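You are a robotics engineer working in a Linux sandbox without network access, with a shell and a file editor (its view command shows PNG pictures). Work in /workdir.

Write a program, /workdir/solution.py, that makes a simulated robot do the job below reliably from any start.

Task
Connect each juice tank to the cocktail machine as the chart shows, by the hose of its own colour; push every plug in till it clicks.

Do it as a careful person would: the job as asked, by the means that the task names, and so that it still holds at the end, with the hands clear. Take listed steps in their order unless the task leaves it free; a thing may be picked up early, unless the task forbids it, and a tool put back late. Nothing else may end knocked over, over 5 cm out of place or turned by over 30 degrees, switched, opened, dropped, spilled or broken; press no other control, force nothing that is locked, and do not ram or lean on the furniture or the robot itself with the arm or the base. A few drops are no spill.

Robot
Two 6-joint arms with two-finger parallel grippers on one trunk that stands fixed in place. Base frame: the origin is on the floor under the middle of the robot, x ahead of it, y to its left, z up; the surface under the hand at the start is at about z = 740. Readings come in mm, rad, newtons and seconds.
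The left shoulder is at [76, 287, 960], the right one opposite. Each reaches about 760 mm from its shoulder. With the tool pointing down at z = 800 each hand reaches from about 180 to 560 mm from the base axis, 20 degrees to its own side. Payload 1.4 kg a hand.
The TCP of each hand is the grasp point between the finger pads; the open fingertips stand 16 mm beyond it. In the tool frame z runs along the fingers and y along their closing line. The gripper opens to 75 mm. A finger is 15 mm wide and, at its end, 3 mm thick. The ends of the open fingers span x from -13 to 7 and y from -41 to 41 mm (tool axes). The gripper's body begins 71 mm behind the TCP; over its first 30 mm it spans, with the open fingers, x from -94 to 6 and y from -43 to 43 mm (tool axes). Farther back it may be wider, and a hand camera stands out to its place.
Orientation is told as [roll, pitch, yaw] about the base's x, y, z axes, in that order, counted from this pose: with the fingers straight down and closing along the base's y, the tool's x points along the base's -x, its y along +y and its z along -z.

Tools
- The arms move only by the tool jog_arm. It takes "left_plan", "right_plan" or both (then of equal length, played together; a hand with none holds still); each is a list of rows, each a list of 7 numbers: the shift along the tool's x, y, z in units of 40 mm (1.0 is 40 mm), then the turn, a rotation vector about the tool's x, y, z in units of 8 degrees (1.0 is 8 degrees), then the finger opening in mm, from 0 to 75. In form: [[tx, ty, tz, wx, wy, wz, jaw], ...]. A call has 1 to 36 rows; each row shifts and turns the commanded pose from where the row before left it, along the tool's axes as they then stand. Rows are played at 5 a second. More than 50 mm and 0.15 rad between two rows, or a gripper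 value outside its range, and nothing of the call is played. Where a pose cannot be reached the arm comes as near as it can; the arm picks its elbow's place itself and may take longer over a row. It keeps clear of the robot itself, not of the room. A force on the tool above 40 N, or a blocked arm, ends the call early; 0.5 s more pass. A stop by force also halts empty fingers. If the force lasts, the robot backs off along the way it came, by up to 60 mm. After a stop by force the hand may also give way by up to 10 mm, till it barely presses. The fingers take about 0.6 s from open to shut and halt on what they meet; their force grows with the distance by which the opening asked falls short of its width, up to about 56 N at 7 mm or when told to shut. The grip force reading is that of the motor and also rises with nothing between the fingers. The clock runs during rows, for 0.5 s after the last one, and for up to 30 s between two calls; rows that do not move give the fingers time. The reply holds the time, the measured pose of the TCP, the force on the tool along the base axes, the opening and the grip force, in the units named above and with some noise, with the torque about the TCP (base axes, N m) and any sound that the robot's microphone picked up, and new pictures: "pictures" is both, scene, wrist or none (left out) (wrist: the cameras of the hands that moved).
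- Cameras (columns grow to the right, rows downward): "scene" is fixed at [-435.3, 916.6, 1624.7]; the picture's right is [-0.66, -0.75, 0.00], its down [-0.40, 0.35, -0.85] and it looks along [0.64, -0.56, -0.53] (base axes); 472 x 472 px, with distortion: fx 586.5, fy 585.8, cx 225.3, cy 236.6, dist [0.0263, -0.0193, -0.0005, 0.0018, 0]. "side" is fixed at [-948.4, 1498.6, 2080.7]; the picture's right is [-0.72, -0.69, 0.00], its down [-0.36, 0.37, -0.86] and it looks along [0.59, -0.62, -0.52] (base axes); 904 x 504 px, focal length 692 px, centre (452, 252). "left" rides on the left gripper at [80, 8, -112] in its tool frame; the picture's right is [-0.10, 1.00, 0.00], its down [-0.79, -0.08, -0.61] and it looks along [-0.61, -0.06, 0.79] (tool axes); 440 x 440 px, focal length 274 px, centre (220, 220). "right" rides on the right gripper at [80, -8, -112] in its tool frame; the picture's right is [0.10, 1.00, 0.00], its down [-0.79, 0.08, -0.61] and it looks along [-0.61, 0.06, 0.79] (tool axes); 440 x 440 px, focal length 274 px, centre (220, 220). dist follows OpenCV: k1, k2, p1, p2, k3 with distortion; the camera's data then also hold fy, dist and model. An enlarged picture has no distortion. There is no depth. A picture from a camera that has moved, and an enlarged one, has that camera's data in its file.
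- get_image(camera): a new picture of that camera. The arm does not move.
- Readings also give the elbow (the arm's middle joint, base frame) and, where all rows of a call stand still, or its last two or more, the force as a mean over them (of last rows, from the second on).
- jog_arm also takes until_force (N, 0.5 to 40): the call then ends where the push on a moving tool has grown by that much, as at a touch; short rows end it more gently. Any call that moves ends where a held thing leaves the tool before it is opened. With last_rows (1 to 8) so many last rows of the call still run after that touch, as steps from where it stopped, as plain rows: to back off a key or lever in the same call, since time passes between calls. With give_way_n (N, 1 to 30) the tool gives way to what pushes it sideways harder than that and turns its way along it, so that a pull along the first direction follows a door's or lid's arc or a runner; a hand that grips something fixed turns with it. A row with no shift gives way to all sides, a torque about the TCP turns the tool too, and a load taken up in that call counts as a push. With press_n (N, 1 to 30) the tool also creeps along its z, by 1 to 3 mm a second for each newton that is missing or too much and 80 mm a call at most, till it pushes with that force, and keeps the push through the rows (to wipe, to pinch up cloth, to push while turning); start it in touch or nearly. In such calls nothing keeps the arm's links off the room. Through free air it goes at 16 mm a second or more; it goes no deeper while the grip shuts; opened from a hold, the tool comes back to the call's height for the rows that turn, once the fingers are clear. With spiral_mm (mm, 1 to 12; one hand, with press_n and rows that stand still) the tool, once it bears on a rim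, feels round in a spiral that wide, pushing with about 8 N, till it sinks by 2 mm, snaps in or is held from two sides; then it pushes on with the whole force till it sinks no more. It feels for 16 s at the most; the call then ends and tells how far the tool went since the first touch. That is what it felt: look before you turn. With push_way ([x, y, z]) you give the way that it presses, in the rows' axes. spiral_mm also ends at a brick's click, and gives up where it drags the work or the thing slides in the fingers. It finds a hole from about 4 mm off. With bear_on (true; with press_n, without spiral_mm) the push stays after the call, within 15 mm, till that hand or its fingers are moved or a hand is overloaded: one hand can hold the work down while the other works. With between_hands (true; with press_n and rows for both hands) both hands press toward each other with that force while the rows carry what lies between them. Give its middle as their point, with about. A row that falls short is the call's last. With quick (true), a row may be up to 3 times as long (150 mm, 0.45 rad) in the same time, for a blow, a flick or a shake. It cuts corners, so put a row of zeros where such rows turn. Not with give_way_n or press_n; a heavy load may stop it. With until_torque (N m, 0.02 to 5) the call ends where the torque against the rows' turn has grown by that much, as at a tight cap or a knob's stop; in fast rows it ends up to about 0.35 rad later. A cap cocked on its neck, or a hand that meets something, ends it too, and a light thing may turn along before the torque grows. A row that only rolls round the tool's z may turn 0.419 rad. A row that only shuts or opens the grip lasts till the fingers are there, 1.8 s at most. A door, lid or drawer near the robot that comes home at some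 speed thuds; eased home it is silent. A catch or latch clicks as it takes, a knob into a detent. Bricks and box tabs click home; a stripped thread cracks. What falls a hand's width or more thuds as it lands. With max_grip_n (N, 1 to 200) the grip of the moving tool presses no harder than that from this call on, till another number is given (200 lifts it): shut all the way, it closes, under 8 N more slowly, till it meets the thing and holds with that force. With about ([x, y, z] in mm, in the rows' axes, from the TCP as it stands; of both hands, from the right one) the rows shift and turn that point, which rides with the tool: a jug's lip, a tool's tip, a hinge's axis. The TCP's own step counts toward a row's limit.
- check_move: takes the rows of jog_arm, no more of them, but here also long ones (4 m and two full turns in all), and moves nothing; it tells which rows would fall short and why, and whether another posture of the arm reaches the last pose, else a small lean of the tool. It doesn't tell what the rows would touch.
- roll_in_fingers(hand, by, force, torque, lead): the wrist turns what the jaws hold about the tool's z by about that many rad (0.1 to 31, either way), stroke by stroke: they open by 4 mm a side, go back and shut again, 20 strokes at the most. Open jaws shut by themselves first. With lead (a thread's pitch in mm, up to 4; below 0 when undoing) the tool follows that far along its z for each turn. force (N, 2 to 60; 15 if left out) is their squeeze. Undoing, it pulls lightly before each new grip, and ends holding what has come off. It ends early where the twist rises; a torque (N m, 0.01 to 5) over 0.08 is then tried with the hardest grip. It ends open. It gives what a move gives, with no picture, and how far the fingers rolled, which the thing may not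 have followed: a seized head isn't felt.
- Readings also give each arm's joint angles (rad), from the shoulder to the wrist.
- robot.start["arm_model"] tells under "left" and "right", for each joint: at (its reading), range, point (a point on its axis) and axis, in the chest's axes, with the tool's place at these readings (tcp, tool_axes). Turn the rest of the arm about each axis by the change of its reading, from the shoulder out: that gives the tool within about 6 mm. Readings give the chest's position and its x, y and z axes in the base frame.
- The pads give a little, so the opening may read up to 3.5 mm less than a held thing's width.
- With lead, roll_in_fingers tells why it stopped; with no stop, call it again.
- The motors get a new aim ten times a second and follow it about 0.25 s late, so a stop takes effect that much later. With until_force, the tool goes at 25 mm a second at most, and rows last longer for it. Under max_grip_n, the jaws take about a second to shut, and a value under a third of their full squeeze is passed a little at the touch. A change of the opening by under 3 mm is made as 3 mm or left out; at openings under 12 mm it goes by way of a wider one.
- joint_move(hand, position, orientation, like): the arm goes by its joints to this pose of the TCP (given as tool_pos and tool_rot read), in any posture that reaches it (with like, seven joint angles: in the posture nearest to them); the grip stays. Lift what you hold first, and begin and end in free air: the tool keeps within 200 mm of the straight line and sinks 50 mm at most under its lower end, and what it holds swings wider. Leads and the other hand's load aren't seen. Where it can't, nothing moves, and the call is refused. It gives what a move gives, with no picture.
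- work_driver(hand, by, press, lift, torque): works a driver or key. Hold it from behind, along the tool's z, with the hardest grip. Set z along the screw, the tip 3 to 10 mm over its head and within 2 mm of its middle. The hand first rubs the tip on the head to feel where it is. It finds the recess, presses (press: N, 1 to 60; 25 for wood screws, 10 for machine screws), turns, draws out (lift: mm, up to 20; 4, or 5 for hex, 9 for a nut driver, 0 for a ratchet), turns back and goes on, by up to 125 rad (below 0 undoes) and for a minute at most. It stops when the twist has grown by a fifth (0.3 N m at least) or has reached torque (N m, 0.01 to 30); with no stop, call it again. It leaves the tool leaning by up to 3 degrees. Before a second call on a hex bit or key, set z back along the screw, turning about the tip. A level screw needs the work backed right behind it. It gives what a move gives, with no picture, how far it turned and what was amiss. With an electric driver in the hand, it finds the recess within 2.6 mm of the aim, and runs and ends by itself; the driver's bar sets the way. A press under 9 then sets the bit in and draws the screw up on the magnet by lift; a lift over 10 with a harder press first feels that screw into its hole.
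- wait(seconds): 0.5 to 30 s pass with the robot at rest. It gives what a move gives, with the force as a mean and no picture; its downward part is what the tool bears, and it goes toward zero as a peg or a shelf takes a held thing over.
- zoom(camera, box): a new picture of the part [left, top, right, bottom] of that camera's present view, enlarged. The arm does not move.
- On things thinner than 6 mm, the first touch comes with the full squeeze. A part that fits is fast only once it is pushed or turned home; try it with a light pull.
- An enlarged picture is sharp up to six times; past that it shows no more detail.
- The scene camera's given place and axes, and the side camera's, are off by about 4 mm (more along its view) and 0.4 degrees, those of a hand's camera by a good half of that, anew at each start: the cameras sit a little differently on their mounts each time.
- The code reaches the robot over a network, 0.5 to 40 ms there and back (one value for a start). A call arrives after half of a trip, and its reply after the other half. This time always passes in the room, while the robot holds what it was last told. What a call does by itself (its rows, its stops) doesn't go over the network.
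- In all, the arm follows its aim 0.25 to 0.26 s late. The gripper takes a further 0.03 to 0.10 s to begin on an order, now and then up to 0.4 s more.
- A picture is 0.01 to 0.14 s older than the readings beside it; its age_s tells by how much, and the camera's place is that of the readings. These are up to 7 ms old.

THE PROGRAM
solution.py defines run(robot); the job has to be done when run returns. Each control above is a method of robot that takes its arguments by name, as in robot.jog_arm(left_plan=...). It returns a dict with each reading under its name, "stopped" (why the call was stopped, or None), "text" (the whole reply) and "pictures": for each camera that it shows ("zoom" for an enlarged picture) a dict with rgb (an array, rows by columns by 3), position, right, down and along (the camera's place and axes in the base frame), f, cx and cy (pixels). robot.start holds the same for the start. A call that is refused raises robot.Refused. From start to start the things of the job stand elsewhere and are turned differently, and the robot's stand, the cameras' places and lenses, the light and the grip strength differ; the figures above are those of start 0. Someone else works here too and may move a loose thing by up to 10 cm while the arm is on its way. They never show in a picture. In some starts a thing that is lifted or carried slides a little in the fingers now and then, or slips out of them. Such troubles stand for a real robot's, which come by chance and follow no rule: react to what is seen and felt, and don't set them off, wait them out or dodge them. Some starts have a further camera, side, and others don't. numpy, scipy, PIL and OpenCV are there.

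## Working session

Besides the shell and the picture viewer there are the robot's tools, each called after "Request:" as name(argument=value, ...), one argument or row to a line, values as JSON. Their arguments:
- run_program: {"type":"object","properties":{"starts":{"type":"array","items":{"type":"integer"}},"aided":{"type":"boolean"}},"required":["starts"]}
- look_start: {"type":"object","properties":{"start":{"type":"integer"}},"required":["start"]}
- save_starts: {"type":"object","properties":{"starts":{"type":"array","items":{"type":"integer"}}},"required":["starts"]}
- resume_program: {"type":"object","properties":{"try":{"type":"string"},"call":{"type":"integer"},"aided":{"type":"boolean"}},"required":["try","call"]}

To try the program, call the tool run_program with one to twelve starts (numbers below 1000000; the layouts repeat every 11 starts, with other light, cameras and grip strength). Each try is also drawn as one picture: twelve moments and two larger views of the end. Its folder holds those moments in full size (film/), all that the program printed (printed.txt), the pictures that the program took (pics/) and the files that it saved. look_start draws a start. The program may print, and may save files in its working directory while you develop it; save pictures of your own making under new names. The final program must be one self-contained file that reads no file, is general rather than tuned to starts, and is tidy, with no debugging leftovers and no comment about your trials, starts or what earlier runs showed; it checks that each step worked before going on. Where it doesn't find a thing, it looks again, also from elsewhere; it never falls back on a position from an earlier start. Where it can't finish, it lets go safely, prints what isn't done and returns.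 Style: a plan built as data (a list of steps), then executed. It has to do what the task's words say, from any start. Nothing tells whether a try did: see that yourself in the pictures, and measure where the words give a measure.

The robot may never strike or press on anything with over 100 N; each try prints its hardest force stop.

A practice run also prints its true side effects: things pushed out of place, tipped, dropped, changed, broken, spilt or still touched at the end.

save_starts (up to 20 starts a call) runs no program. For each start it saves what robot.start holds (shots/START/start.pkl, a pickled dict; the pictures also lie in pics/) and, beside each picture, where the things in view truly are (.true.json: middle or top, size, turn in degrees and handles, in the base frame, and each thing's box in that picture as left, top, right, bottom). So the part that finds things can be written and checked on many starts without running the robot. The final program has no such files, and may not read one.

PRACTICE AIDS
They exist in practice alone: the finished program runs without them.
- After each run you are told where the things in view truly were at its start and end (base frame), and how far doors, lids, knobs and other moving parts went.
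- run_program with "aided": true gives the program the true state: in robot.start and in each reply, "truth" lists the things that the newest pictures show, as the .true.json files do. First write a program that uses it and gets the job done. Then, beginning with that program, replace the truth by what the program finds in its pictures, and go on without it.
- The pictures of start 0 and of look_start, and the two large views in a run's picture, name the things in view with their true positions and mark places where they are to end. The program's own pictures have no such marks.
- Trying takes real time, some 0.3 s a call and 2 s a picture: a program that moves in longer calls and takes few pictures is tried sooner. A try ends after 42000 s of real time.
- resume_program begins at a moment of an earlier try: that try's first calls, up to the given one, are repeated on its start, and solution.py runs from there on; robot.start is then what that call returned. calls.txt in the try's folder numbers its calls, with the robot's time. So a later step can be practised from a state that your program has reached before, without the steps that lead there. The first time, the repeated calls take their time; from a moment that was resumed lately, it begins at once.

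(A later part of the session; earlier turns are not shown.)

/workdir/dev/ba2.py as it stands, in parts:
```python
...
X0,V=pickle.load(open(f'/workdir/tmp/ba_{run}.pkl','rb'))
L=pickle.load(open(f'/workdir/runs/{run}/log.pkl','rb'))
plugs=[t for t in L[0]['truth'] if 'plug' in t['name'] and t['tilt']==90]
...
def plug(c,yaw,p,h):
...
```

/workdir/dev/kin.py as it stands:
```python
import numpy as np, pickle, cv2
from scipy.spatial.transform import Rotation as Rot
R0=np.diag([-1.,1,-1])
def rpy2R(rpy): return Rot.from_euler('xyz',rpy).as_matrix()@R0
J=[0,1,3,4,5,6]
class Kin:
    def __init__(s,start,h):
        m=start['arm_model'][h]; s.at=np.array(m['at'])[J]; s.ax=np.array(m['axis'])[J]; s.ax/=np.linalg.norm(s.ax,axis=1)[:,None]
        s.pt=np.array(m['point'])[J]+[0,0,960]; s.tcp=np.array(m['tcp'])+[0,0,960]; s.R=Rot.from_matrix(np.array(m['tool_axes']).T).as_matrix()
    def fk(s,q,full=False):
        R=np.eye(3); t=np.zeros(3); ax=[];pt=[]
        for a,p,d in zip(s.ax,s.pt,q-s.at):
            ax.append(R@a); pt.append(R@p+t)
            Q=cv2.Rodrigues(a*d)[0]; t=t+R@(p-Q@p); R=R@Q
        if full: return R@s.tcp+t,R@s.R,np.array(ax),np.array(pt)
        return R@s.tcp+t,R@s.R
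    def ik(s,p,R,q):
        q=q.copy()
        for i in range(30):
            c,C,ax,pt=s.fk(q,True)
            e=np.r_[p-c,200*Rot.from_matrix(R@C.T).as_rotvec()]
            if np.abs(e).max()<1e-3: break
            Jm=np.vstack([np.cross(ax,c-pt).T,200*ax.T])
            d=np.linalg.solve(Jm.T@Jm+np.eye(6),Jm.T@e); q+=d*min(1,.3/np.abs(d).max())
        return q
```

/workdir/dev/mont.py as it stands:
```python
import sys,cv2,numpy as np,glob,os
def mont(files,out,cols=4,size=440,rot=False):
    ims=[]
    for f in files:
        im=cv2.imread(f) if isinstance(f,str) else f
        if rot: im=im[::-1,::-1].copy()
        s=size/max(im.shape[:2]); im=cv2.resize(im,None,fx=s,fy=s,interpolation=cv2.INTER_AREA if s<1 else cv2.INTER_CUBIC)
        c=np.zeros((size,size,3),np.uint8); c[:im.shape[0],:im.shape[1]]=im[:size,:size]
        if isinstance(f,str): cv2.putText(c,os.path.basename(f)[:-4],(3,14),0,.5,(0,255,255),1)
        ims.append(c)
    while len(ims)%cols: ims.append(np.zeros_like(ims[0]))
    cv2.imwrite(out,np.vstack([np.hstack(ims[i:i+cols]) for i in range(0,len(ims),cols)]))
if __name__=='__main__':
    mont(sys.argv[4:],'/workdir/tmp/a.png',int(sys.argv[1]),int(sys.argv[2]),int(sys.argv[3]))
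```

```bash
mkdir -p /workdir/src; cd /workdir/src; cat > 01_head.py <<'EOF'
"""Connect each juice tank to the cocktail machine as the chart shows.

All places are told in the machine's frame, in mm: its origin lies on the table under the middle
of the row of ports, x points into the machine, y to the left, z up. Each arm learns how its
readings relate to that frame by watching the machine's front with its hand camera.
"""
import cv2
import numpy as np
from scipy.optimize import linear_sum_assignment
from scipy.spatial.transform import Rotation

# The machine. Sockets 0-2 and 9-11 are the tanks', 3-8 are the ports 1 to 6.
SOCKET_Y = np.array([350, 270, 190, 112.5, 67.5, 22.5, -22.5, -67.5, -112.5, -190, -270, -350])
SOCKET_Z = 40.0
SOCKETS = np.c_[np.zeros(12), SOCKET_Y, np.full(12, SOCKET_Z)]
IS_PORT = np.abs(SOCKET_Y) < 150
RING_RADIUS = np.where(IS_PORT, 11.0, 12.2)
PANEL_TOP, PANEL_BOTTOM, PANEL_HALF = 76.4, 6.4, 138.2
HUES = {"green": 96, "red": 357, "orange": 25, "yellow": 51, "blue": 218, "purple": 270}

# A plug. Its frame lies in the middle of its coloured body, with x toward the nose.
BODY_RADIUS, WAIST_RADIUS, BODY_HALF, NOSE_END, CRIMP_END = 8.5, 7.6, 14.0, 28.0, -24.0

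# The hand.
FINGERTIP = np.array([-3.0, 1.5, 16.0])
PITCH = 43.0  # tilt of the fingers at which the hand clears the tanks and its camera the table
JOINTS = [0, 1, 3, 4, 5, 6]
FRICTION = np.array([0.006, 0.013, 0.014, 0.013, 0.013, 0.010])  # rad by which each joint trails
TOOL_DOWN = np.diag([-1.0, 1.0, -1.0])


class Trouble(Exception):
    """A step did not work."""


EOF
cat > 02_geom.py <<'EOF'
# ---------------------------------------------------------------- geometry

def frame(position=(0, 0, 0), axes=None):
    matrix = np.eye(4)
    matrix[:3, 3] = position
    if axes is not None:
        matrix[:3, :3] = axes
    return matrix


def turn(vector):
    return cv2.Rodrigues(np.asarray(vector, float))[0]


def twist(step):
    """The frame of a shift (step[:3]) and a rotation vector (step[3:])."""
    return frame(step[:3], turn(step[3:]))


def untwist(matrix):
    return np.r_[matrix[:3, 3], Rotation.from_matrix(matrix[:3, :3]).as_rotvec()]


def between(a, b):
    """The twist that leads from frame a to frame b, in a's axes."""
    return untwist(np.linalg.inv(a) @ b)


def carry(matrix, points):
    return np.asarray(points) @ matrix[:3, :3].T + matrix[:3, 3]


def shifted(pose, x=0.0, y=0.0, z=0.0):
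    return frame((x, y, z)) @ pose


def unit(vectors):
    return vectors / (np.linalg.norm(vectors, axis=-1, keepdims=True) + 1e-12)


def heading(yaw, rise=0.0):
    """Axes whose x is turned left by yaw and raised by rise (degrees)."""
    return turn([0, 0, np.radians(yaw)]) @ turn([0, -np.radians(rise), 0])


def yaw_of(pose):
    return np.degrees(np.arctan2(pose[1, 0], pose[0, 0]))


def hand_pose(position, yaw, pitch):
    """The tool with its fingers swung forward from straight down by pitch, then turned by yaw."""
    return frame(position, heading(yaw, pitch) @ TOOL_DOWN)


def spread(shift, degrees):
    """A covariance of twists from their standard deviations."""
    return np.diag(np.r_[np.ones(3) * shift, np.radians(np.ones(3) * degrees)] ** 2)


def slopes(function, x, step=1e-5):
    value = function(x)
    return value, np.stack([(function(x + d) - value) / step for d in np.eye(len(x)) * step], -1)


EOF
cat > 03_view.py <<'EOF'
# ---------------------------------------------------------------- pictures

def sample(image, pixels):
    flat = np.asarray(pixels, np.float32).reshape(-1, 2)
    padded = np.pad(flat, ((0, -len(flat) % 64 + 64), (0, 0))).reshape(-1, 64, 2)
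    values = cv2.remap(image, padded, None, cv2.INTER_LINEAR, borderMode=cv2.BORDER_REPLICATE)
    return values.ravel()[:len(flat)].reshape(np.shape(pixels)[:-1])


def grey_point(rgb):
    """The picture's own colour for grey things."""
    pixels = rgb[::3, ::3].reshape(-1, 3).astype(np.float32)
    top = pixels.max(1)
    plain = pixels[(top - pixels.min(1) < 0.27 * top) & (top < 250)]
    return np.median(plain[plain.max(1) >= np.percentile(plain.max(1), 50)], axis=0)


class View:
    """A white-balanced picture (1 is the table's brightness) and the camera's pose."""

    def __init__(self, picture, white=None, pose=None):
        self.white = grey_point(picture["rgb"]) if white is None else white
        rgb = (picture["rgb"] / self.white).astype(np.float32)
        self.raw = picture["rgb"]  # DBG
        self.grey = rgb.min(2)
        self.chroma = rgb.max(2) - self.grey
        hsv = cv2.cvtColor(rgb, cv2.COLOR_RGB2HSV)
        self.hue = hsv[..., 0]
        self.coloured = (hsv[..., 1] > 0.42) & (self.chroma > 0.14)
        self.f = picture["f"]
        self.centre = np.array([picture["cx"], picture["cy"]]) - 0.5
        self.size = np.array(rgb.shape[1::-1])
        self.hidden = np.zeros(rgb.shape[:2], np.float32)
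        self.pose = pose

    def layer(self, name):
        """How strongly each pixel shows this: "grey", "chroma" or the name of a colour."""
        if name not in HUES:
            return getattr(self, name)
        return self.chroma * np.exp(-(self.hue_gap(name) / 18) ** 4)

    def hue_gap(self, colour):
        return np.abs((self.hue - HUES[colour] + 180) % 360 - 180)

    def mask(self, colour):
        return self.coloured & (self.hue_gap(colour) < 13 + 7 * (HUES[colour] in range(90, 300)))

    def pixels(self, points):
        """Where points, given in the camera's axes, appear."""
        return self.f * points[..., :2] / np.maximum(points[..., 2:], 5.0) + self.centre

    def project(self, points):
        return self.pixels(carry(np.linalg.inv(self.pose), points))

    def rays(self, pixels):
        flat = (np.asarray(pixels) - self.centre) / self.f
        return unit(np.concatenate([flat, np.ones_like(flat[..., :1])], -1))

    def at_height(self, pixels, z):
        rays = self.rays(pixels) @ self.pose[:3, :3].T
        reach = (z - self.pose[2, 3]) / np.minimum(rays[..., 2:], -0.02)
        return self.pose[:3, 3] + rays * reach

    def shows(self, pixels, margin=3):
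        inside = ((pixels > margin) & (pixels < self.size - 1 - margin)).all(-1)
        return inside & (sample(self.hidden, pixels) < 0.5)

    def hide(self, corners):
        """Marks the convex thing with these corners (camera axes) as blocking the view."""
        hull = cv2.convexHull(self.pixels(corners).clip(-9000, 9000).astype(np.int32))
        cv2.fillConvexPoly(self.hidden, hull, 1.0)

    def edges(self, name, pixels, normals, reach):
        """Along each normal: the offset of the steepest fall of a layer, and its height."""
        steps = np.arange(-reach - 1, reach + 1.01, 0.5)
        profile = sample(self.layer(name), pixels[:, None] + steps[:, None] * normals[:, None])
        fall, steps = profile[:, :-4] - profile[:, 4:], steps[2:-2]
        best = (fall * (1 - 0.4 * (steps / reach) ** 2)).argmax(1)
        height = fall[np.arange(len(best)), best]
        near = np.abs(steps - steps[best, None]) < 1.6
        weight = np.clip(fall - 0.5 * height[:, None], 0, None) * near
        return (weight @ steps) / (weight.sum(1) + 1e-9), height


def fit_outline(view, place, outline, covariance, reaches, start=None, noise=0.5):
    """Moves a model till its outline lies on the picture's edges.

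    place(x) is the model's frame in the camera's axes, with x scattered about zero by covariance.
    outline(eye) gives points, tangents, the side on which the layer falls, and the layers' names.
    Returns x, the information that the picture gave about it, which points show and which fit.
    """
    prior = np.linalg.inv(covariance)
    x = np.zeros(len(prior)) if start is None else np.array(start, float)
    for reach in reaches:
        model = place(x)
        points, tangents, sides, names = outline(np.linalg.inv(model)[:3, 3])
        pixels, ahead, aside = (view.pixels(carry(model, points + 0.1 * d))
                                for d in (0, tangents, sides))
        normals = unit((ahead - pixels) @ [[0, -1], [1, 0]])
        normals *= np.sign(((aside - pixels) * normals).sum(1))[:, None]
        shown = view.shows(pixels) & (carry(model, points)[:, 2] > 30)
        offsets, heights = np.zeros((2, len(points)))
        for name in set(names[shown]):
            part = shown & (names == name)
            offsets[part], heights[part] = view.edges(name, pixels[part], normals[part], reach)
        found = heights > 0.07
        targets = pixels + offsets[:, None] * normals
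        gaps, jacobian = slopes(
            lambda y: ((view.pixels(carry(place(y), points)) - targets) * normals).sum(1), x)
        step = np.zeros(len(x))
        for slack in np.geomspace(reach / 2, max(reach / 8, noise), 6):
            left = gaps + jacobian @ step
            weight = found / (1 + (left / slack) ** 2) ** 2 / (2 * noise) ** 2
            information = jacobian.T @ (jacobian * weight[:, None])
            step = -np.linalg.solve(information + prior, jacobian.T @ (weight * gaps) + prior @ x)
        x = x + step
    fits = found & (np.abs(gaps + jacobian @ step) < 2 * noise)
    view.marks = getattr(view, "marks", []) + [(view.pixels(carry(place(x), points))[shown], fits[shown])]  # DBG
    return x, information, shown, fits


EOF
cat > 04_machine.py <<'EOF'
# ---------------------------------------------------------------- the machine's front

def circle(count):
    """Unit vectors all round the x axis."""
    angles = np.linspace(0, 2 * np.pi, count, endpoint=False)
    return np.c_[np.zeros(count), np.cos(angles), np.sin(angles)]


def front_outline(_eye):
    """The rings round the sockets and the rim of the light panel."""
    points, sides, names = [], [], []
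    for socket, radius, port in zip(SOCKETS, RING_RADIUS, IS_PORT):
        points += list(socket + radius * circle(24))
        sides += list(-circle(24) if port else circle(24))
        names += ["grey" if port else "chroma"] * 24
    for y in np.linspace(-125, 125, 30):
        points += [(0, y, PANEL_TOP), (0, y, PANEL_BOTTOM)]
        sides += [(0, 0, 1), (0, 0, -1)]
    for z in np.linspace(15, 68, 8):
        points += [(0, PANEL_HALF, z), (0, -PANEL_HALF, z)]
        sides += [(0, 1, 0), (0, -1, 0)]
    names += ["grey"] * (len(points) - len(names))
    return np.array(points), np.cross([1, 0, 0], sides), np.array(sides), np.array(names)


def oval_blobs(mask):
    """The middles and axes of the parts of a mask whose outer rim is an ellipse."""
    contours, links = cv2.findContours(mask.astype(np.uint8), cv2.RETR_CCOMP, cv2.CHAIN_APPROX_NONE)
    for contour, link in zip(contours, links[0] if contours else []):
        if link[3] >= 0 or not 18 <= len(contour) <= 200:
            continue
        middle, (a, b), angle = cv2.fitEllipseDirect(contour)
        if min(a, b) < max(5, 0.35 * max(a, b)):
            continue
        axes = turn([0, 0, np.radians(angle)])[:2, :2] * [a / 2, b / 2]
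        radii = np.linalg.norm((contour[:, 0] - middle) @ np.linalg.inv(axes).T, axis=1)
        if np.abs(radii - 1).max() * min(a, b) / 2 < 1.4:
            yield np.array(middle), axes


def find_rings(view):
    """Things that look like a socket's ring, as (pixel, radius in pixels, whether a port's)."""
    rings, around = [], circle(8)[:, 1:]
    for middle, axes in oval_blobs(view.coloured):
        band = np.median(sample(view.chroma, middle + 0.7 * around @ axes.T))
        if sample(view.chroma, middle[None])[0] < 0.5 * band:
            rings.append((middle, np.linalg.norm(axes, 2), False))
    panel = cv2.morphologyEx(cv2.blur(view.grey, (3, 3)), cv2.MORPH_CLOSE, np.ones((41, 41)))
    for middle, axes in oval_blobs((view.grey < 0.66 * panel) & ~view.coloured):
        if sample(view.chroma, middle + 1.3 * around @ axes.T).max() < 0.3:
            rings.append((middle, np.linalg.norm(axes, 2), True))
    return rings


def match_rings(view, place, covariance):
    """The correction x of a rough camera pose under which most rings lie on sockets, or None."""
    rings = find_rings(view)
    sizes = view.f * RING_RADIUS / np.maximum(carry(place(np.zeros(6)), SOCKETS)[:, 2], 5.0)
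    pairs = [(r, s) for r, (_, radius, port) in enumerate(rings) for s in range(12)
             if port == IS_PORT[s] and 0.6 < radius / sizes[s] < 1.5]
    prior, results = np.linalg.inv(covariance), []
    for seed in pairs:
        matched, x = [seed], np.zeros(6)
        while True:
            seen, sockets = np.array([rings[r][0] for r, _ in matched]), [s for _, s in matched]
            for _ in range(2):
                pixels, jacobian = slopes(lambda y: view.pixels(carry(place(y), SOCKETS)), x)
                rows = jacobian[sockets].reshape(-1, 6)
                left = np.linalg.inv(prior + rows.T @ rows)
                step = left @ (rows.T @ (seen - pixels[sockets]).ravel() - prior @ x)
                x, pixels = x + step, pixels + jacobian @ step
            gates = np.linalg.inv(jacobian @ left @ jacobian.transpose(0, 2, 1) + np.eye(2))
            options = [((rings[r][0] - pixels[s]) @ gates[s] @ (rings[r][0] - pixels[s]), r, s)
                       for r, s in pairs if all(r != a and s != b for a, b in matched)]
            if not options or min(options)[0] > 12 or x @ prior @ x > 40:
                break
            matched.append(min(options)[1:])
        if len(matched) >= 5 and len({IS_PORT[s] for s in sockets}) == 2:
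            results.append((len(matched) - x @ prior @ x / 10, x))
    return max(results, key=lambda result: result[0])[1] if results else None


def locate(view, covariance):
    """Corrects view.pose by the machine's front; returns the information gained, or None."""
    guess = view.pose

    def place(x):
        return np.linalg.inv(guess @ twist(x))

    rough = np.sqrt(covariance[:3, :3].trace()) > 9
    start = match_rings(view, place, covariance) if rough else np.zeros(6)
    if start is None:
        return None
    x, information, shown, fits = fit_outline(view, place, front_outline, covariance,
                                              (7, 4, 2.5, 2), start)
    if fits.sum() < max(18, 0.3 * shown.sum()):
        return None
    view.pose = guess @ twist(x)
    return information


EOF
cat > 07_arm.py <<'EOF'
# ---------------------------------------------------------------- the arms

class Kinematics:
    """Where the tool and the camera are for given joint readings, learned from pictures.

    What is learned: the robot's stand (0-5), the joints' offsets (6-11), their sag (12-15) and
    the camera's turn on its mount (16-18).
    """

    def __init__(self, start, side):
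        model, chest = start["arm_model"][side], np.array(start["chest position"])
        self.rest = np.array(model["at"])[JOINTS]
        self.limits = np.array(model["range"])[JOINTS]
        self.axes = unit(np.array(model["axis"])[JOINTS])
        self.points = np.array(model["point"])[JOINTS] + chest
        self.tool = frame(model["tcp"] + chest,
                          Rotation.from_matrix(np.array(model["tool_axes"]).T).as_matrix())
        picture = start["pictures"][side]
        axes = np.array([picture[key] for key in ("right", "down", "along")]).T
        camera = frame(picture["position"], Rotation.from_matrix(axes).as_matrix())
        self.mount = np.linalg.inv(self.tool) @ camera
        self.learned = np.zeros(19)
        self.doubt = np.diag(np.r_[30, 45, 3, np.radians([0.3, 0.3, 4] + [2.0] * 5 + [3.0]),
                                   0.01, 0.01, 0.01, 0.01, np.radians([0.4] * 3)] ** 2)
        self.local = np.eye(4)

    def chain(self, joints):
        """The tool's pose as the robot reads it, and the joints' axes and points."""
        link, axes, points = np.eye(4), [], []
        for axis, point, angle in zip(self.axes, self.points, joints - self.rest):
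            axes.append(link[:3, :3] @ axis)
            points.append(carry(link, point))
            rotation = turn(axis * angle)
            link = link @ frame(point - rotation @ point, rotation)
        return link @ self.tool, np.array(axes), np.array(points)

    def modelled(self, joints, learned):
        tool, axes, points = self.chain(joints)
        weight = np.cross(carry(tool, (-40, 0, -120)) - points, (0, 0, -1)) / 250
        sag = np.r_[0, learned[12:16], 0] * (weight * axes).sum(1)
        machine = frame((470, 0, 740)) @ twist(learned[:6])
        return np.linalg.inv(machine) @ self.chain(joints + learned[6:12] + sag)[0]

    def pose(self, joints):
        return self.local @ self.modelled(joints, self.learned)

    def camera(self, joints, learned):
        return self.modelled(joints, learned) @ self.mount @ frame(axes=turn(learned[16:]))

    def eye(self):
        """The camera's frame in the tool's."""
        return self.mount @ frame(axes=turn(self.learned[16:]))

    def correct(self, view, joints):
        """Finds the pose of a new picture and learns from it; tells whether that worked."""
        view.pose = guess = self.camera(joints, self.learned)
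        jacobian = slopes(lambda p: between(guess, self.camera(joints, p)), self.learned)[1]
        slack = spread(1.0, 0.25)
        information = locate(view, jacobian @ self.doubt @ jacobian.T + slack)
        if information is None:
            view.pose = self.local @ guess
            return False
        noise = slack + np.linalg.inv(information + np.linalg.inv(spread(100, 30)))
        learned = self.learned
        for _ in range(2):
            gap, jacobian = slopes(lambda p: between(view.pose, self.camera(joints, p)), learned)
            gain = self.doubt @ jacobian.T @ np.linalg.inv(jacobian @ self.doubt @ jacobian.T + noise)
            learned = self.learned - gain @ (gap + jacobian @ (self.learned - learned))
        self.learned, self.doubt = learned, self.doubt - gain @ jacobian @ self.doubt
        self.local = view.pose @ np.linalg.inv(self.camera(joints, learned))
        view.surprise = between(guess, view.pose)  # DBG
        return True

    def solve(self, target, joints):
        """The readings at which the tool has the target pose, or None if out of reach."""
        scale = np.r_[1, 1, 1, 200, 200, 200]
        for _ in range(40):
            gap = between(self.pose(joints), target) * scale
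            if np.abs(gap).max() < 0.02:
                inside = (joints > self.limits[:, 0] + 0.04) & (joints < self.limits[:, 1] - 0.04)
                return joints if inside.all() else None
            jacobian = self.jacobian(joints) * scale[:, None]
            step = np.linalg.solve(jacobian.T @ jacobian + np.eye(6), jacobian.T @ gap)
            joints = joints + step * min(1, 0.3 / np.abs(step).max())
        return None

    def jacobian(self, joints):
        """The tool's twist, in its own axes, for each joint's turn."""
        tool, axes, points = self.chain(joints)
        return np.c_[np.cross(axes, tool[:3, 3] - points) @ tool[:3, :3], axes @ tool[:3, :3]].T


class Arm:
    """One arm with its gripper and its camera."""

    def __init__(self, robot, side):
        self.robot, self.side, self.sign = robot, side, 1 if side == "left" else -1
        self.kinematics = Kinematics(robot.start, side)
        self.reply = robot.start
        self.aim = self.kinematics.chain(self.joints)[0]
        self.jaw = 75.0
        self.white = None

    def reading(self, name):
        return self.reply[f"{self.side}_{name}"]

    @property
    def joints(self):
        return np.array(self.reading("joint angles"))[JOINTS]

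    @property
    def pose(self):
        return self.kinematics.pose(self.joints)

    def joints_for(self, pose, near=None):
        joints = self.kinematics.solve(pose, self.joints if near is None else near)
        if joints is None:
            raise Trouble(f"the {self.side} arm can't reach {pose[:3, 3].round()}")
        return joints

    def rows_to(self, aims, step):
        """Rows that lead the commanded pose through these aims in straight lines."""
        rows, here = [], self.aim
        for aim in aims:
            whole = between(here, aim)
            count = int(max(np.linalg.norm(whole[:3]) / step, np.linalg.norm(whole[3:]) / 0.12)) + 1
            poses = [here @ twist(whole * i / count) for i in range(count + 1)]
            for a, b in zip(poses, poses[1:]):
                part = between(a, b)
                rows.append(np.r_[part[:3] / 40, np.degrees(part[3:]) / 8, self.jaw].tolist())
            here = aim
        return rows

    def still(self, count):
        return [[0, 0, 0, 0, 0, 0, self.jaw]] * count

    def play(self, rows, **options):
        self.reply = self.robot.jog_arm(**{f"{self.side}_plan": rows}, **options)
        note("jog", self, rows=rows, options=options)  # DBG
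        return self.reply

    def steer(self, joint_path, step=30.0, rest=1, **options):
        """Plays the commanded pose through these joint angles; tells whether nothing stopped it."""
        aims = [self.kinematics.chain(joints)[0] for joints in joint_path]
        rows = self.rows_to(aims, step) + self.still(rest)
        self.aim = aims[-1]
        for first in range(0, len(rows), 36):
            reply = self.play(rows[first:first + 36], **options)
            if reply["stopped"] or "out of reach" in reply["text"]:
                self.relax()
                return False
        return True

    def relax(self):
        """Makes the pose at which the arm stands its commanded pose."""
        position, angles = self.reading("tool_pos"), self.reading("tool_rot")
        self.reply = self.robot.joint_move(hand=self.side, position=position, orientation=angles,
                                           like=self.reading("joint angles"))
        self.aim = frame(position, Rotation.from_euler("xyz", angles).as_matrix() @ TOOL_DOWN)
        note("relax", self)  # DBG

    def move(self, *poses, step=30.0, rest=2):
        """Goes through the poses, aiming beyond the last by what the joints trail."""
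        path = [self.joints]
        for pose in poses:
            path.append(self.joints_for(pose, path[-1]))
        path[-1] = path[-1] + FRICTION * np.tanh((path[-1] - path[-2]) / 0.004)
        if not self.steer(path[1:], step, rest):
            raise Trouble(f"the {self.side} arm was stopped on its way")

    def look(self):
        """A picture of the hand camera, with its pose found from the machine where it shows."""
        self.reply = self.robot.wait(seconds=0.5)
        picture = self.robot.get_image(camera=self.side)["pictures"][self.side]
        view = View(picture)
        self.hide_fingers(view)
        view.located = self.kinematics.correct(view, self.joints)
        note("look", self, view=view, picture=picture)  # DBG
        return view

    def zoom(self, view, point, times):
        """An enlarged picture round a point, from the pose of the view just taken."""
        half = view.size / times / 2
        middle = np.clip(view.project(point) + 0.5, half, view.size - half)
        box = np.r_[middle - half, middle + half].round().astype(int).tolist()
        picture = self.robot.zoom(camera=self.side, box=box)["pictures"]["zoom"]
        close = View(picture, view.white, view.pose)
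        self.hide_fingers(close)
        note("zoom", self, view=close, picture=picture)  # DBG
        return close

    def hide_fingers(self, view):
        inverse, gap = np.linalg.inv(self.kinematics.eye()), self.reading("opening") / 2
        for sign in (1, -1):
            corners = [(x, sign * (gap + y), z) for x, y, z in
                       [(-8, -1, 17), (2, -1, 17), (2, 4, 17), (8, -1, -5), (10, -1, -71),
                        (10, 27, -71), (-50, -1, -71), (-50, 27, -71)]]
            view.hide(carry(inverse, corners))
        view.hide(carry(inverse, [(x, y, z) for x in (10, -90) for y in (-60, 60) for z in (-62, -100)]))


EOF
cat > dbg.py <<'EOF'
import pickle, time, os
LOG=[]; T0=time.time()
np.set_printoptions(suppress=True,linewidth=170,precision=2)
def note(tag,arm=None,**kw):
    d=dict(tag=tag,wall=time.time()-T0,**kw)
    if arm is not None:
        d.update(side=arm.side,reply={k:v for k,v in arm.reply.items() if k!='pictures'},aim=arm.aim.copy(),pose=arm.pose,joints=arm.joints,jaw=arm.jaw,learned=arm.kinematics.learned.copy(),eye=arm.kinematics.eye(),n=getattr(arm.robot,'_n',None))
    if 'view' in d:
        v=d.pop('view'); d['cam']=v.pose.copy(); d['white']=v.white; d['located']=getattr(v,'located',None); d['surprise']=getattr(v,'surprise',None)
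        if not hasattr(v,'marks'): v.marks=[]
        d['_view']=v; d['hidden']=np.packbits(v.hidden>0)
    LOG.append(d)
    for e in [e for e in LOG if '_view' in e][:-6]: e['marks']=e.pop('_view').marks
def dump():
    for e in LOG:
        if '_view' in e: e['marks']=e.pop('_view').marks
    pickle.dump(LOG,open('log.pkl','wb'))
def run(robot):
    LOG.append(dict(tag='start',start=robot.start))
    try: main(robot)
    finally: dump()
EOF
cat > ../build.sh <<'EOF'
#!/bin/bash
# usage: build.sh [experiment.py]
cd /workdir
cat src/0*.py > dev/core.py; cat src/dbg.py >> dev/core.py
if [ -n "$1" ]; then cat dev/core.py $1 > solution.py; else sed 's/^def run(robot):$/def main(robot):/' src/0*.py > solution.py; cat src/dbg.py >> solution.py; fi
EOF
chmod +x ../build.sh
cat > ../dev/e3.py <<'EOF'
def main(robot):
    A=[Arm(robot,'left'),Arm(robot,'right')]
    for a in A:
        s=a.sign
        a.move(hand_pose((-170,s*330,240),0,25))
    for a in A:
        s=a.sign
        for pos,yaw,pitch in [((-130,150,210),0,42),((-110,300,150),-10,25),((-120,200,90),-30,45),((-90,60,80),10,43),((-130,100,200),0,5)]:
            a.move(hand_pose((pos[0],s*pos[1],pos[2]),s*yaw,pitch))
            v=a.look()
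            print(a.side,v.located,getattr(v,'surprise',np.zeros(6))*[1,1,1,57,57,57],a.kinematics.learned[:12]*np.r_[1,1,1,[57.3]*9])
        if s==1:
            rng=np.random.default_rng(0)
            a.move(hand_pose((-90,150,70),0,43))
            base=hand_pose((-90,150,70),0,43)
            for i in range(24):
                t=shifted(base,*rng.normal(0,[1.5,5,15][i//8],3))
                a.move(t,rest=1,step=10); note('target',a,target=t)
                a.reply=robot.wait(seconds=.5); note('after',a,target=t)
                a.move(t,rest=1); note('again',a,target=t)
            t0=a.reply['t']; a.relax(); print('relax',a.reply['t']-t0, a.reply['text'][-300:])
        a.move(hand_pose((-170,s*330,240),0,25))
    a=A[0]
    for pos,yaw,pitch in [((-100,300,260),10,62),((-100,250,300),20,62)]:
        a.move(hand_pose(pos,yaw,pitch)); a.look()
EOF
cd ..; ./build.sh dev/e3.py; python3 -c "import solution"
```

```text
(no output)
```

Request:
run_program(
  starts=[5],
)

```text
start 5: the program ran to its end; ended at 128 s after 114 calls; force stops 0; side effects: none; picture: runs/005_start5/film.png
truly, at the start (base frame, mm): green hose middle [288.0, 340.0, 744.0]; green hose plug middle [400.0, 375.0, 748.0], turned -87.0 degrees; green hose plug middle [402.0, 316.0, 748.0], turned -87.0 degrees; red hose middle [301.0, 218.0, 746.0]; red hose plug middle [413.0, 268.0, 748.0], turned -78.0 degrees; red hose plug middle [412.0, 214.0, 749.0], turned -76.0 degrees; orange hose middle [297.0, 127.0, 747.0]; orange hose plug middle [411.0, 119.0, 748.0], turned -108.0 degrees; orange hose plug middle [402.0, 73.0, 748.0], turned -105.0 degrees; yellow hose middle [260.0, -11.0, 744.0]; yellow hose plug middle [357.0, -78.0, 748.0], turned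 -110.0 degrees; yellow hose plug middle [377.0, -21.0, 748.0], turned -110.0 degrees; blue hose middle [298.0, -201.0, 744.0]; blue hose plug middle [403.0, -252.0, 748.0], turned -101.0 degrees; blue hose plug middle [415.0, -194.0, 748.0], turned -101.0 degrees; purple hose middle [254.0, -324.0, 744.0]
truly, at the end (base frame, mm): green hose middle [288.0, 340.0, 744.0]; green hose plug middle [400.0, 375.0, 748.0], turned -87.0 degrees; green hose plug middle [402.0, 316.0, 748.0], turned -87.0 degrees; red hose middle [301.0, 218.0, 746.0]; red hose plug middle [413.0, 268.0, 748.0], turned -78.0 degrees; red hose plug middle [412.0, 214.0, 749.0], turned -76.0 degrees; orange hose middle [297.0, 127.0, 747.0]; orange hose plug middle [411.0, 119.0, 748.0], turned -108.0 degrees; orange hose plug middle [402.0, 73.0, 748.0], turned -105.0 degrees; yellow hose middle [260.0, -11.0, 744.0]; yellow hose plug middle [357.0, -78.0, 748.0], turned -110.0 degrees; yellow hose plug middle [377.0, -21.0, 748.0], turned -110.0 degrees; blue hose middle [298.0, -201.0, 744.0]; blue hose plug middle [403.0, -252.0, 748.0], turned -101.0 degrees; blue hose plug middle [415.0, -194.0, 748.0], turned -101.0 degrees; purple hose middle [254.0, -324.0, 744.0]
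left True [ 23.1   -4.77 -12.56   0.19   1.75   0.87] [  8.3  -25.44  -0.15  -0.02   0.    -1.08  -0.43  -0.06   0.14   0.37   0.78  -0.55]
left True [ 1.73 -0.46 -2.37 -1.08 -0.1  -0.01] [  3.37 -29.25   0.18  -0.11   0.06  -2.44  -0.95  -0.37   0.12  -0.01  -0.54  -2.18]
left True [ 2.1  -0.31 -2.21  0.25  0.4   0.01] [  3.02 -31.67  -0.38  -0.27   0.08  -2.44  -0.87  -0.23   0.47  -0.3   -0.5   -1.92]
left True [-0.78 -1.89  1.52  0.12  0.09  0.2 ] [  3.32 -31.87  -0.16  -0.3    0.1   -2.67  -1.11  -0.08   0.23  -0.32  -0.74  -2.22]
left True [-0.86  0.85 -1.05 -0.21 -0.05  0.17] [  3.12 -31.55  -0.16  -0.3    0.12  -2.62  -1.09  -0.02   0.27  -0.24  -0.72  -2.15]
relax 0.7000000000000028 2.1, 0.3, 1.6]
right_torque: [0.01, 0.08, -0.05]
right_opening: 75.0
right_gripper_force: 0.1
right_joint angles: [-0.141, -0.356, 0.0, 2.128, 0.944, 1.504, -0.126]
right_elbow: [-10.9, -290.0, 1206.9]
chest position: [-0.3, 0.0, 959.9]
chest axes: [[1.0, 0.0, 0.0], [0.0, 1.0, 0.0], [0.0, 0.0, 1.0]]
right True [ 4.12 -0.86 16.18  2.02  5.84 -7.14] [-13.36 -30.93  -0.4    0.07  -0.03  -2.92   0.88   1.11   0.56   1.42   1.08  -4.87]
right True [ 6.59  2.41  0.71 -0.13  0.3   0.97] [-22.34 -36.15  -0.88   0.06   0.15  -2.86   0.62  -0.32   1.33   2.76   0.4   -4.74]
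right True [-2.83 -0.96  2.13  0.11 -0.31 -0.03] [-24.37 -33.73   1.1    0.02   0.27  -2.53   0.83  -0.31   0.64   3.54   0.4   -4.84]
right True [-0.61 -2.08 -0.85  0.03  0.05 -0.38] [-23.53 -33.93   0.98   0.05   0.28  -2.64   0.79  -0.29   0.75   3.58   0.33  -4.85]
right True [ 0.92  0.68 -1.74 -0.1   0.16 -0.21] [-23.65 -34.35   1.1    0.05   0.32  -2.71   0.8   -0.27   0.77   3.77   0.3   -4.8 ]
```

```bash
cd /workdir/dev; cat > lv.py <<'EOF'
import sys,pickle,glob,cv2,numpy as np
sys.path.insert(0,'/workdir/dev')
from mont import mont
def load(run):
    d=sorted(glob.glob(f'/workdir/runs/{run}*'))[-1]; return pickle.load(open(d+'/log.pkl','rb'))
def draw(e,scale=1,marks=True):
    im=e['picture']['rgb'][...,::-1].copy(); im=cv2.resize(im,None,fx=scale,fy=scale,interpolation=cv2.INTER_CUBIC)
    if marks:
        if 'hidden' in e and marks>1:
            h=np.unpackbits(e['hidden']).reshape(e['picture']['rgb'].shape[:2]); h=cv2.resize(h,im.shape[1::-1],interpolation=0)
            cv2.drawContours(im,cv2.findContours(h,1,1)[0],-1,(255,0,255),1)
        for px,ok in e.get('marks',[]):
            for (x,y),o in zip(px,ok): cv2.circle(im,(int((x+.5)*scale*16-8),int((y+.5)*scale*16-8)),12,(255,255,0) if o else (255,0,255),-1,cv2.LINE_AA,4)
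    im=im[::-1,::-1].copy(); cv2.putText(im,f"{e.get('i','')} {e['tag']} n{e.get('n')}",(3,14),0,.5,(0,255,255),1)
    return im
if __name__=='__main__':
    L=load(sys.argv[1])
    for i,e in enumerate(L): e['i']=i
    P=[e for e in L if 'picture' in e]
    cols,size,marks=map(int,sys.argv[2:5])
    sel=eval(sys.argv[5]) if len(sys.argv)>5 else P
    if isinstance(sel[0],int): sel=[L[i] for i in sel]
    mont([draw(e,size/440,marks) for e in sel],'/workdir/tmp/a.png',cols,size)
EOF
python3 lv.py 005 4 440 2; python3 - <<'EOF'
from core import *
from lv import load
L=load('005')
T=[e for e in L if e['tag'] in('target','after','again')]
K=Kinematics(L[0]['start'],'left')
for a,b,c in zip(T[::3],T[1::3],T[2::3]):
    f=lambda e:np.r_[e['pose'][:3,3]-e['target'][:3,3],np.degrees(np.linalg.norm(between(e['pose'],e['target'])[3:]))].round(1)
    print(f(a),f(b),f(c))
print(L[-1]['wall'])
EOF
```

```text
[-0.5  0.8 -2.1  0.2] [-0.3  1.1 -2.   0.1] [-0.4  1.7 -2.   0.2]
[-0.5  1.9 -1.5  0.2] [-0.5  1.9 -1.5  0.2] [-0.5  1.9 -1.5  0.2]
[-0.   0.7  0.7  0.2] [-0.   0.7  0.7  0.2] [-0.   0.7  0.7  0.2]
[ 2.4  0.5 -0.2  0.3] [ 2.5  0.8 -0.1  0.3] [ 0.6  0.9 -1.1  0.2]
[-1.7  2.8 -2.4  0.7] [-1.4  2.6 -2.2  0.6] [-1.4  2.6 -2.2  0.6]
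[ 0.7  0.2 -0.2  0.1] [ 0.2  0.1 -0.5  0.1] [ 0.5  0.4 -0.1  0. ]
[-0.1 -0.1 -0.6  0.1] [ 0.3  0.9 -0.7  0.2] [-0.2 -0.3 -0.7  0.2]
[-1.   0.9 -0.5  0.2] [-1.   0.9 -0.5  0.2] [-1.   0.9 -0.5  0.2]
[-1.   0.7 -0.7  0.2] [-0.6  0.4 -0.5  0.1] [-0.8 -0.3 -0.1  0. ]
[-2.6  2.5 -5.5  0.6] [-5.   4.2 -6.9  1.3] [-4.6  4.  -6.8  1.2]
[-2.8  2.8 -4.1  1. ] [-1.6  2.  -3.3  0.6] [-1.4  0.9 -3.   0.4]
[-0.8 -0.3 -0.9  0.4] [-0.8 -0.3 -0.9  0.4] [-1.7  0.5 -1.5  0.1]
[-2.8  1.6 -4.   0.5] [-2.8  1.5 -4.   0.4] [-2.1  1.1 -3.2  0.6]
[-0.8  1.2  0.3  0.2] [-1.5  0.9 -0.4  0.1] [-0.1  0.   1.   0.1]
[-1.2  0.6 -0.3  0.2] [-1.1  0.7 -0.8  0.3] [-1.2  0.7 -0.3  0.2]
[-1.7  0.4 -4.5  0.3] [-1.7  0.4 -4.5  0.3] [-2.   1.3 -5.   0.9]
[-0.6  1.2 -1.   0.2] [-0.3  1.1 -0.8  0.2] [-1.3 -0.5 -1.   0.4]
[-1.4  3.1 -4.6  0.7] [-1.9  4.  -4.9  0.8] [-0.5  2.8 -3.2  0.5]
[-3.   1.6 -4.8  0.9] [-2.7  1.3 -4.7  0.8] [-2.   1.  -3.   0.5]
[-0.8  1.6 -0.4  0.4] [-0.5  1.8 -0.5  0.3] [-0.5  1.8 -0.5  0.3]
[ 0.3  2.  -3.6  0.3] [-0.6  2.6 -4.1  0.5] [-1.2  3.  -4.3  0.8]
[-1.8  2.  -2.4  0.4] [-1.1  1.6 -1.9  0.2] [-1.7  1.2 -2.1  0.3]
[ 0.3  1.3 -0.8  0.2] [ 0.2  1.  -0.8  0.3] [0.7 0.2 0.7 0.2]
[-1.   3.1 -5.4  0.6] [-1.   3.2 -5.4  0.5] [-1.   2.7 -4.2  0.5]
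225.21499037742615
```

View /workdir/tmp/a.png

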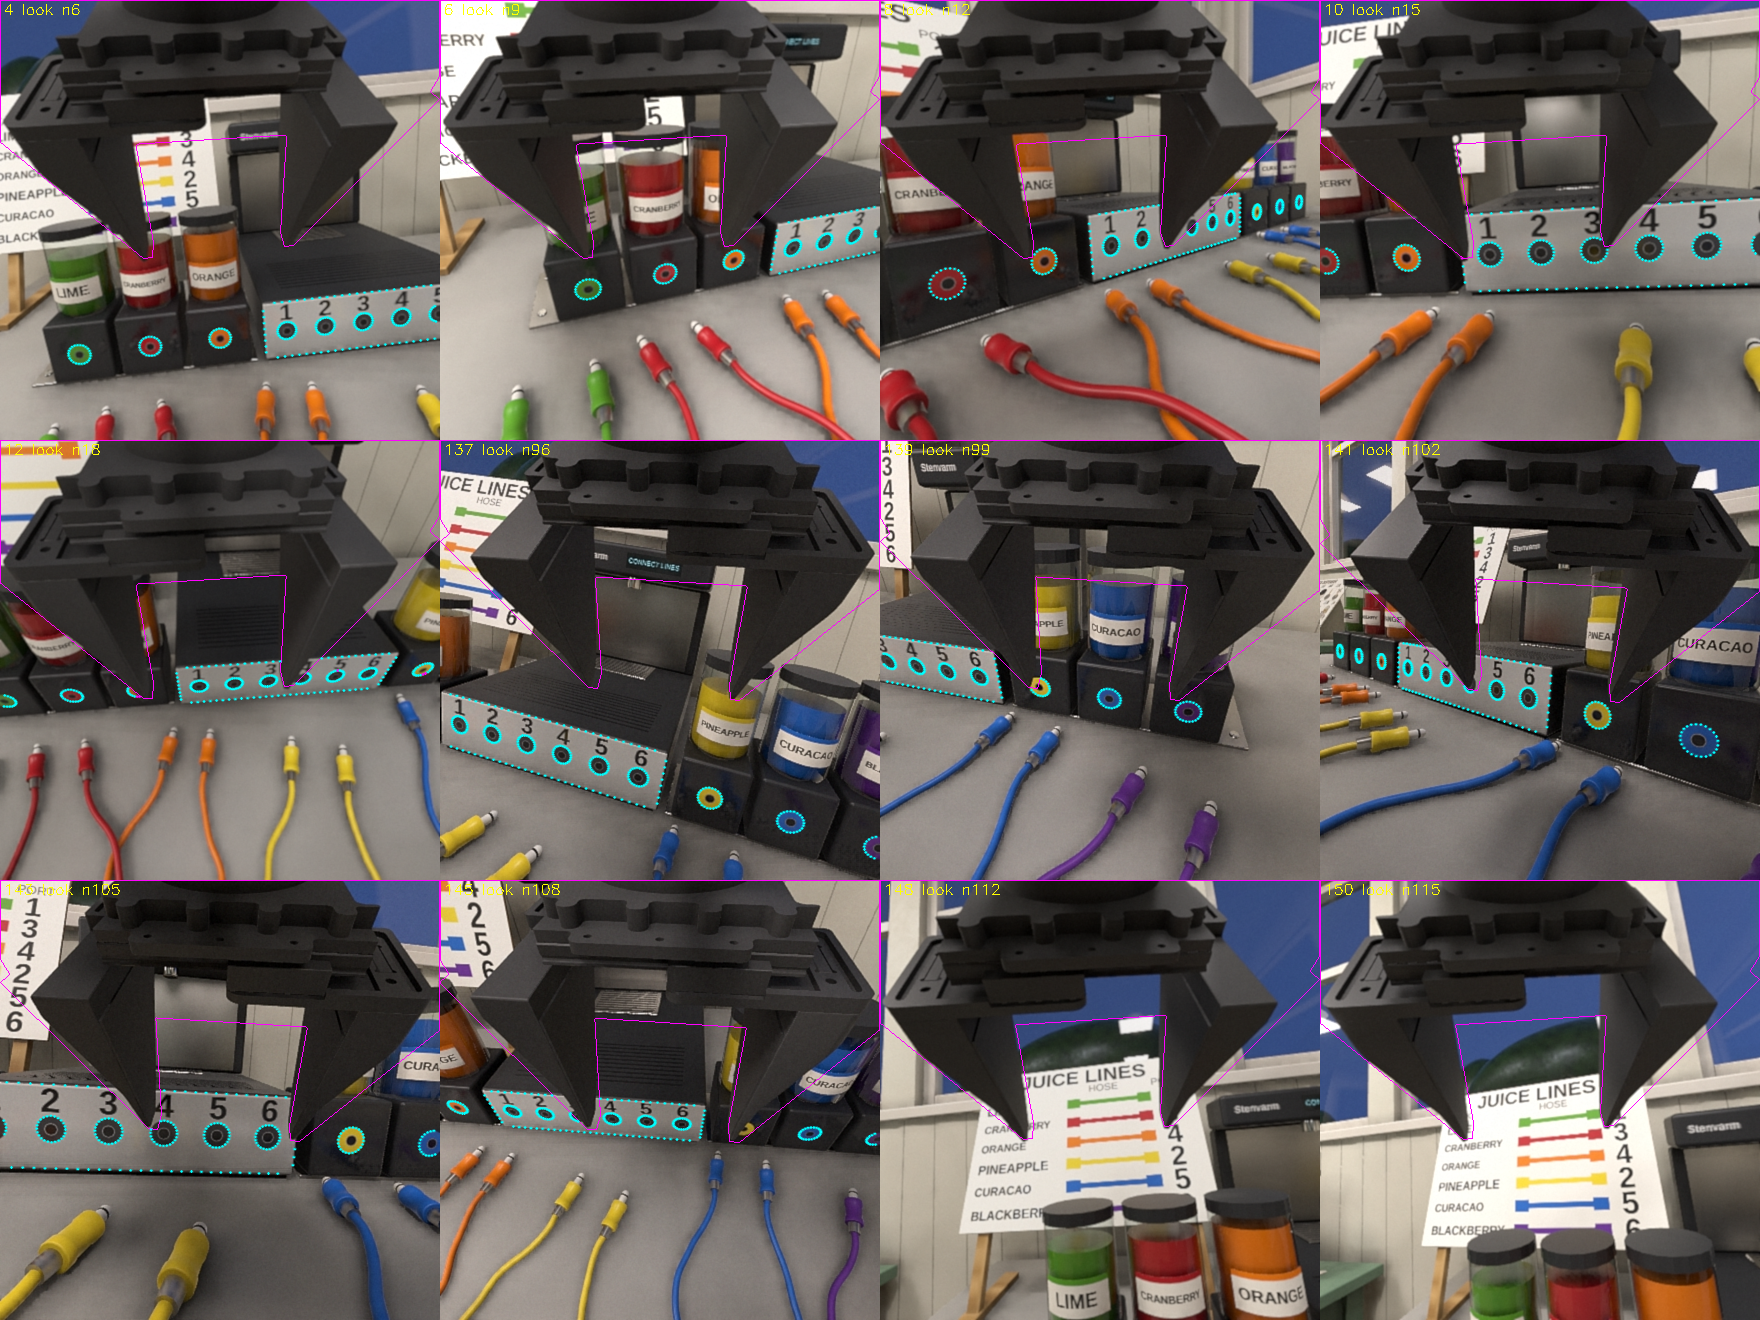

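```bash
cd /workdir/dev; cat > t7.py <<'EOF'
from core import *
from lv import load
import sys
L=load(sys.argv[1])
import kin
K=kin.Kin(L[0]['start'],'left')
E=[e for e in L if e['tag']=='jog' and e['side']=='left'][6:-3]
img=np.full((900,1800,3),255,np.uint8)
D=[(K.ik(e['aim'][:3,3],e['aim'][:3,:3],e['joints']),e['joints']) for e in E]
A=np.array([d[0] for d in D])*1000;Q=np.array([d[1] for d in D])*1000
for j in range(6):
    ox,oy=j%3*600+300,j//3*450+225
    cv2.line(img,(ox-290,oy),(ox+290,oy),(200,200,200));cv2.line(img,(ox,oy-215),(ox,oy+215),(200,200,200))
    for k in range(-4,5): cv2.line(img,(ox-4,oy+k*50),(ox+4,oy+k*50),(0,0,0));cv2.line(img,(ox+k*50,oy-4),(ox+k*50,oy+4),(0,0,0))
    for i in range(1,len(A)):
        x=np.clip(A[i,j]-Q[i-1,j],-55,55);y=A[i,j]-Q[i,j]
        cv2.circle(img,(int(ox+5*x),int(oy-5*y)),3,(0,0,255) if A[i,j]>A[i-1,j] else (255,0,0),-1)
cv2.imwrite('../tmp/a.png',cv2.resize(img,None,fx=.75,fy=.75,interpolation=cv2.INTER_AREA))
EOF
python3 t7.py 005
```

```text
(no output)
```

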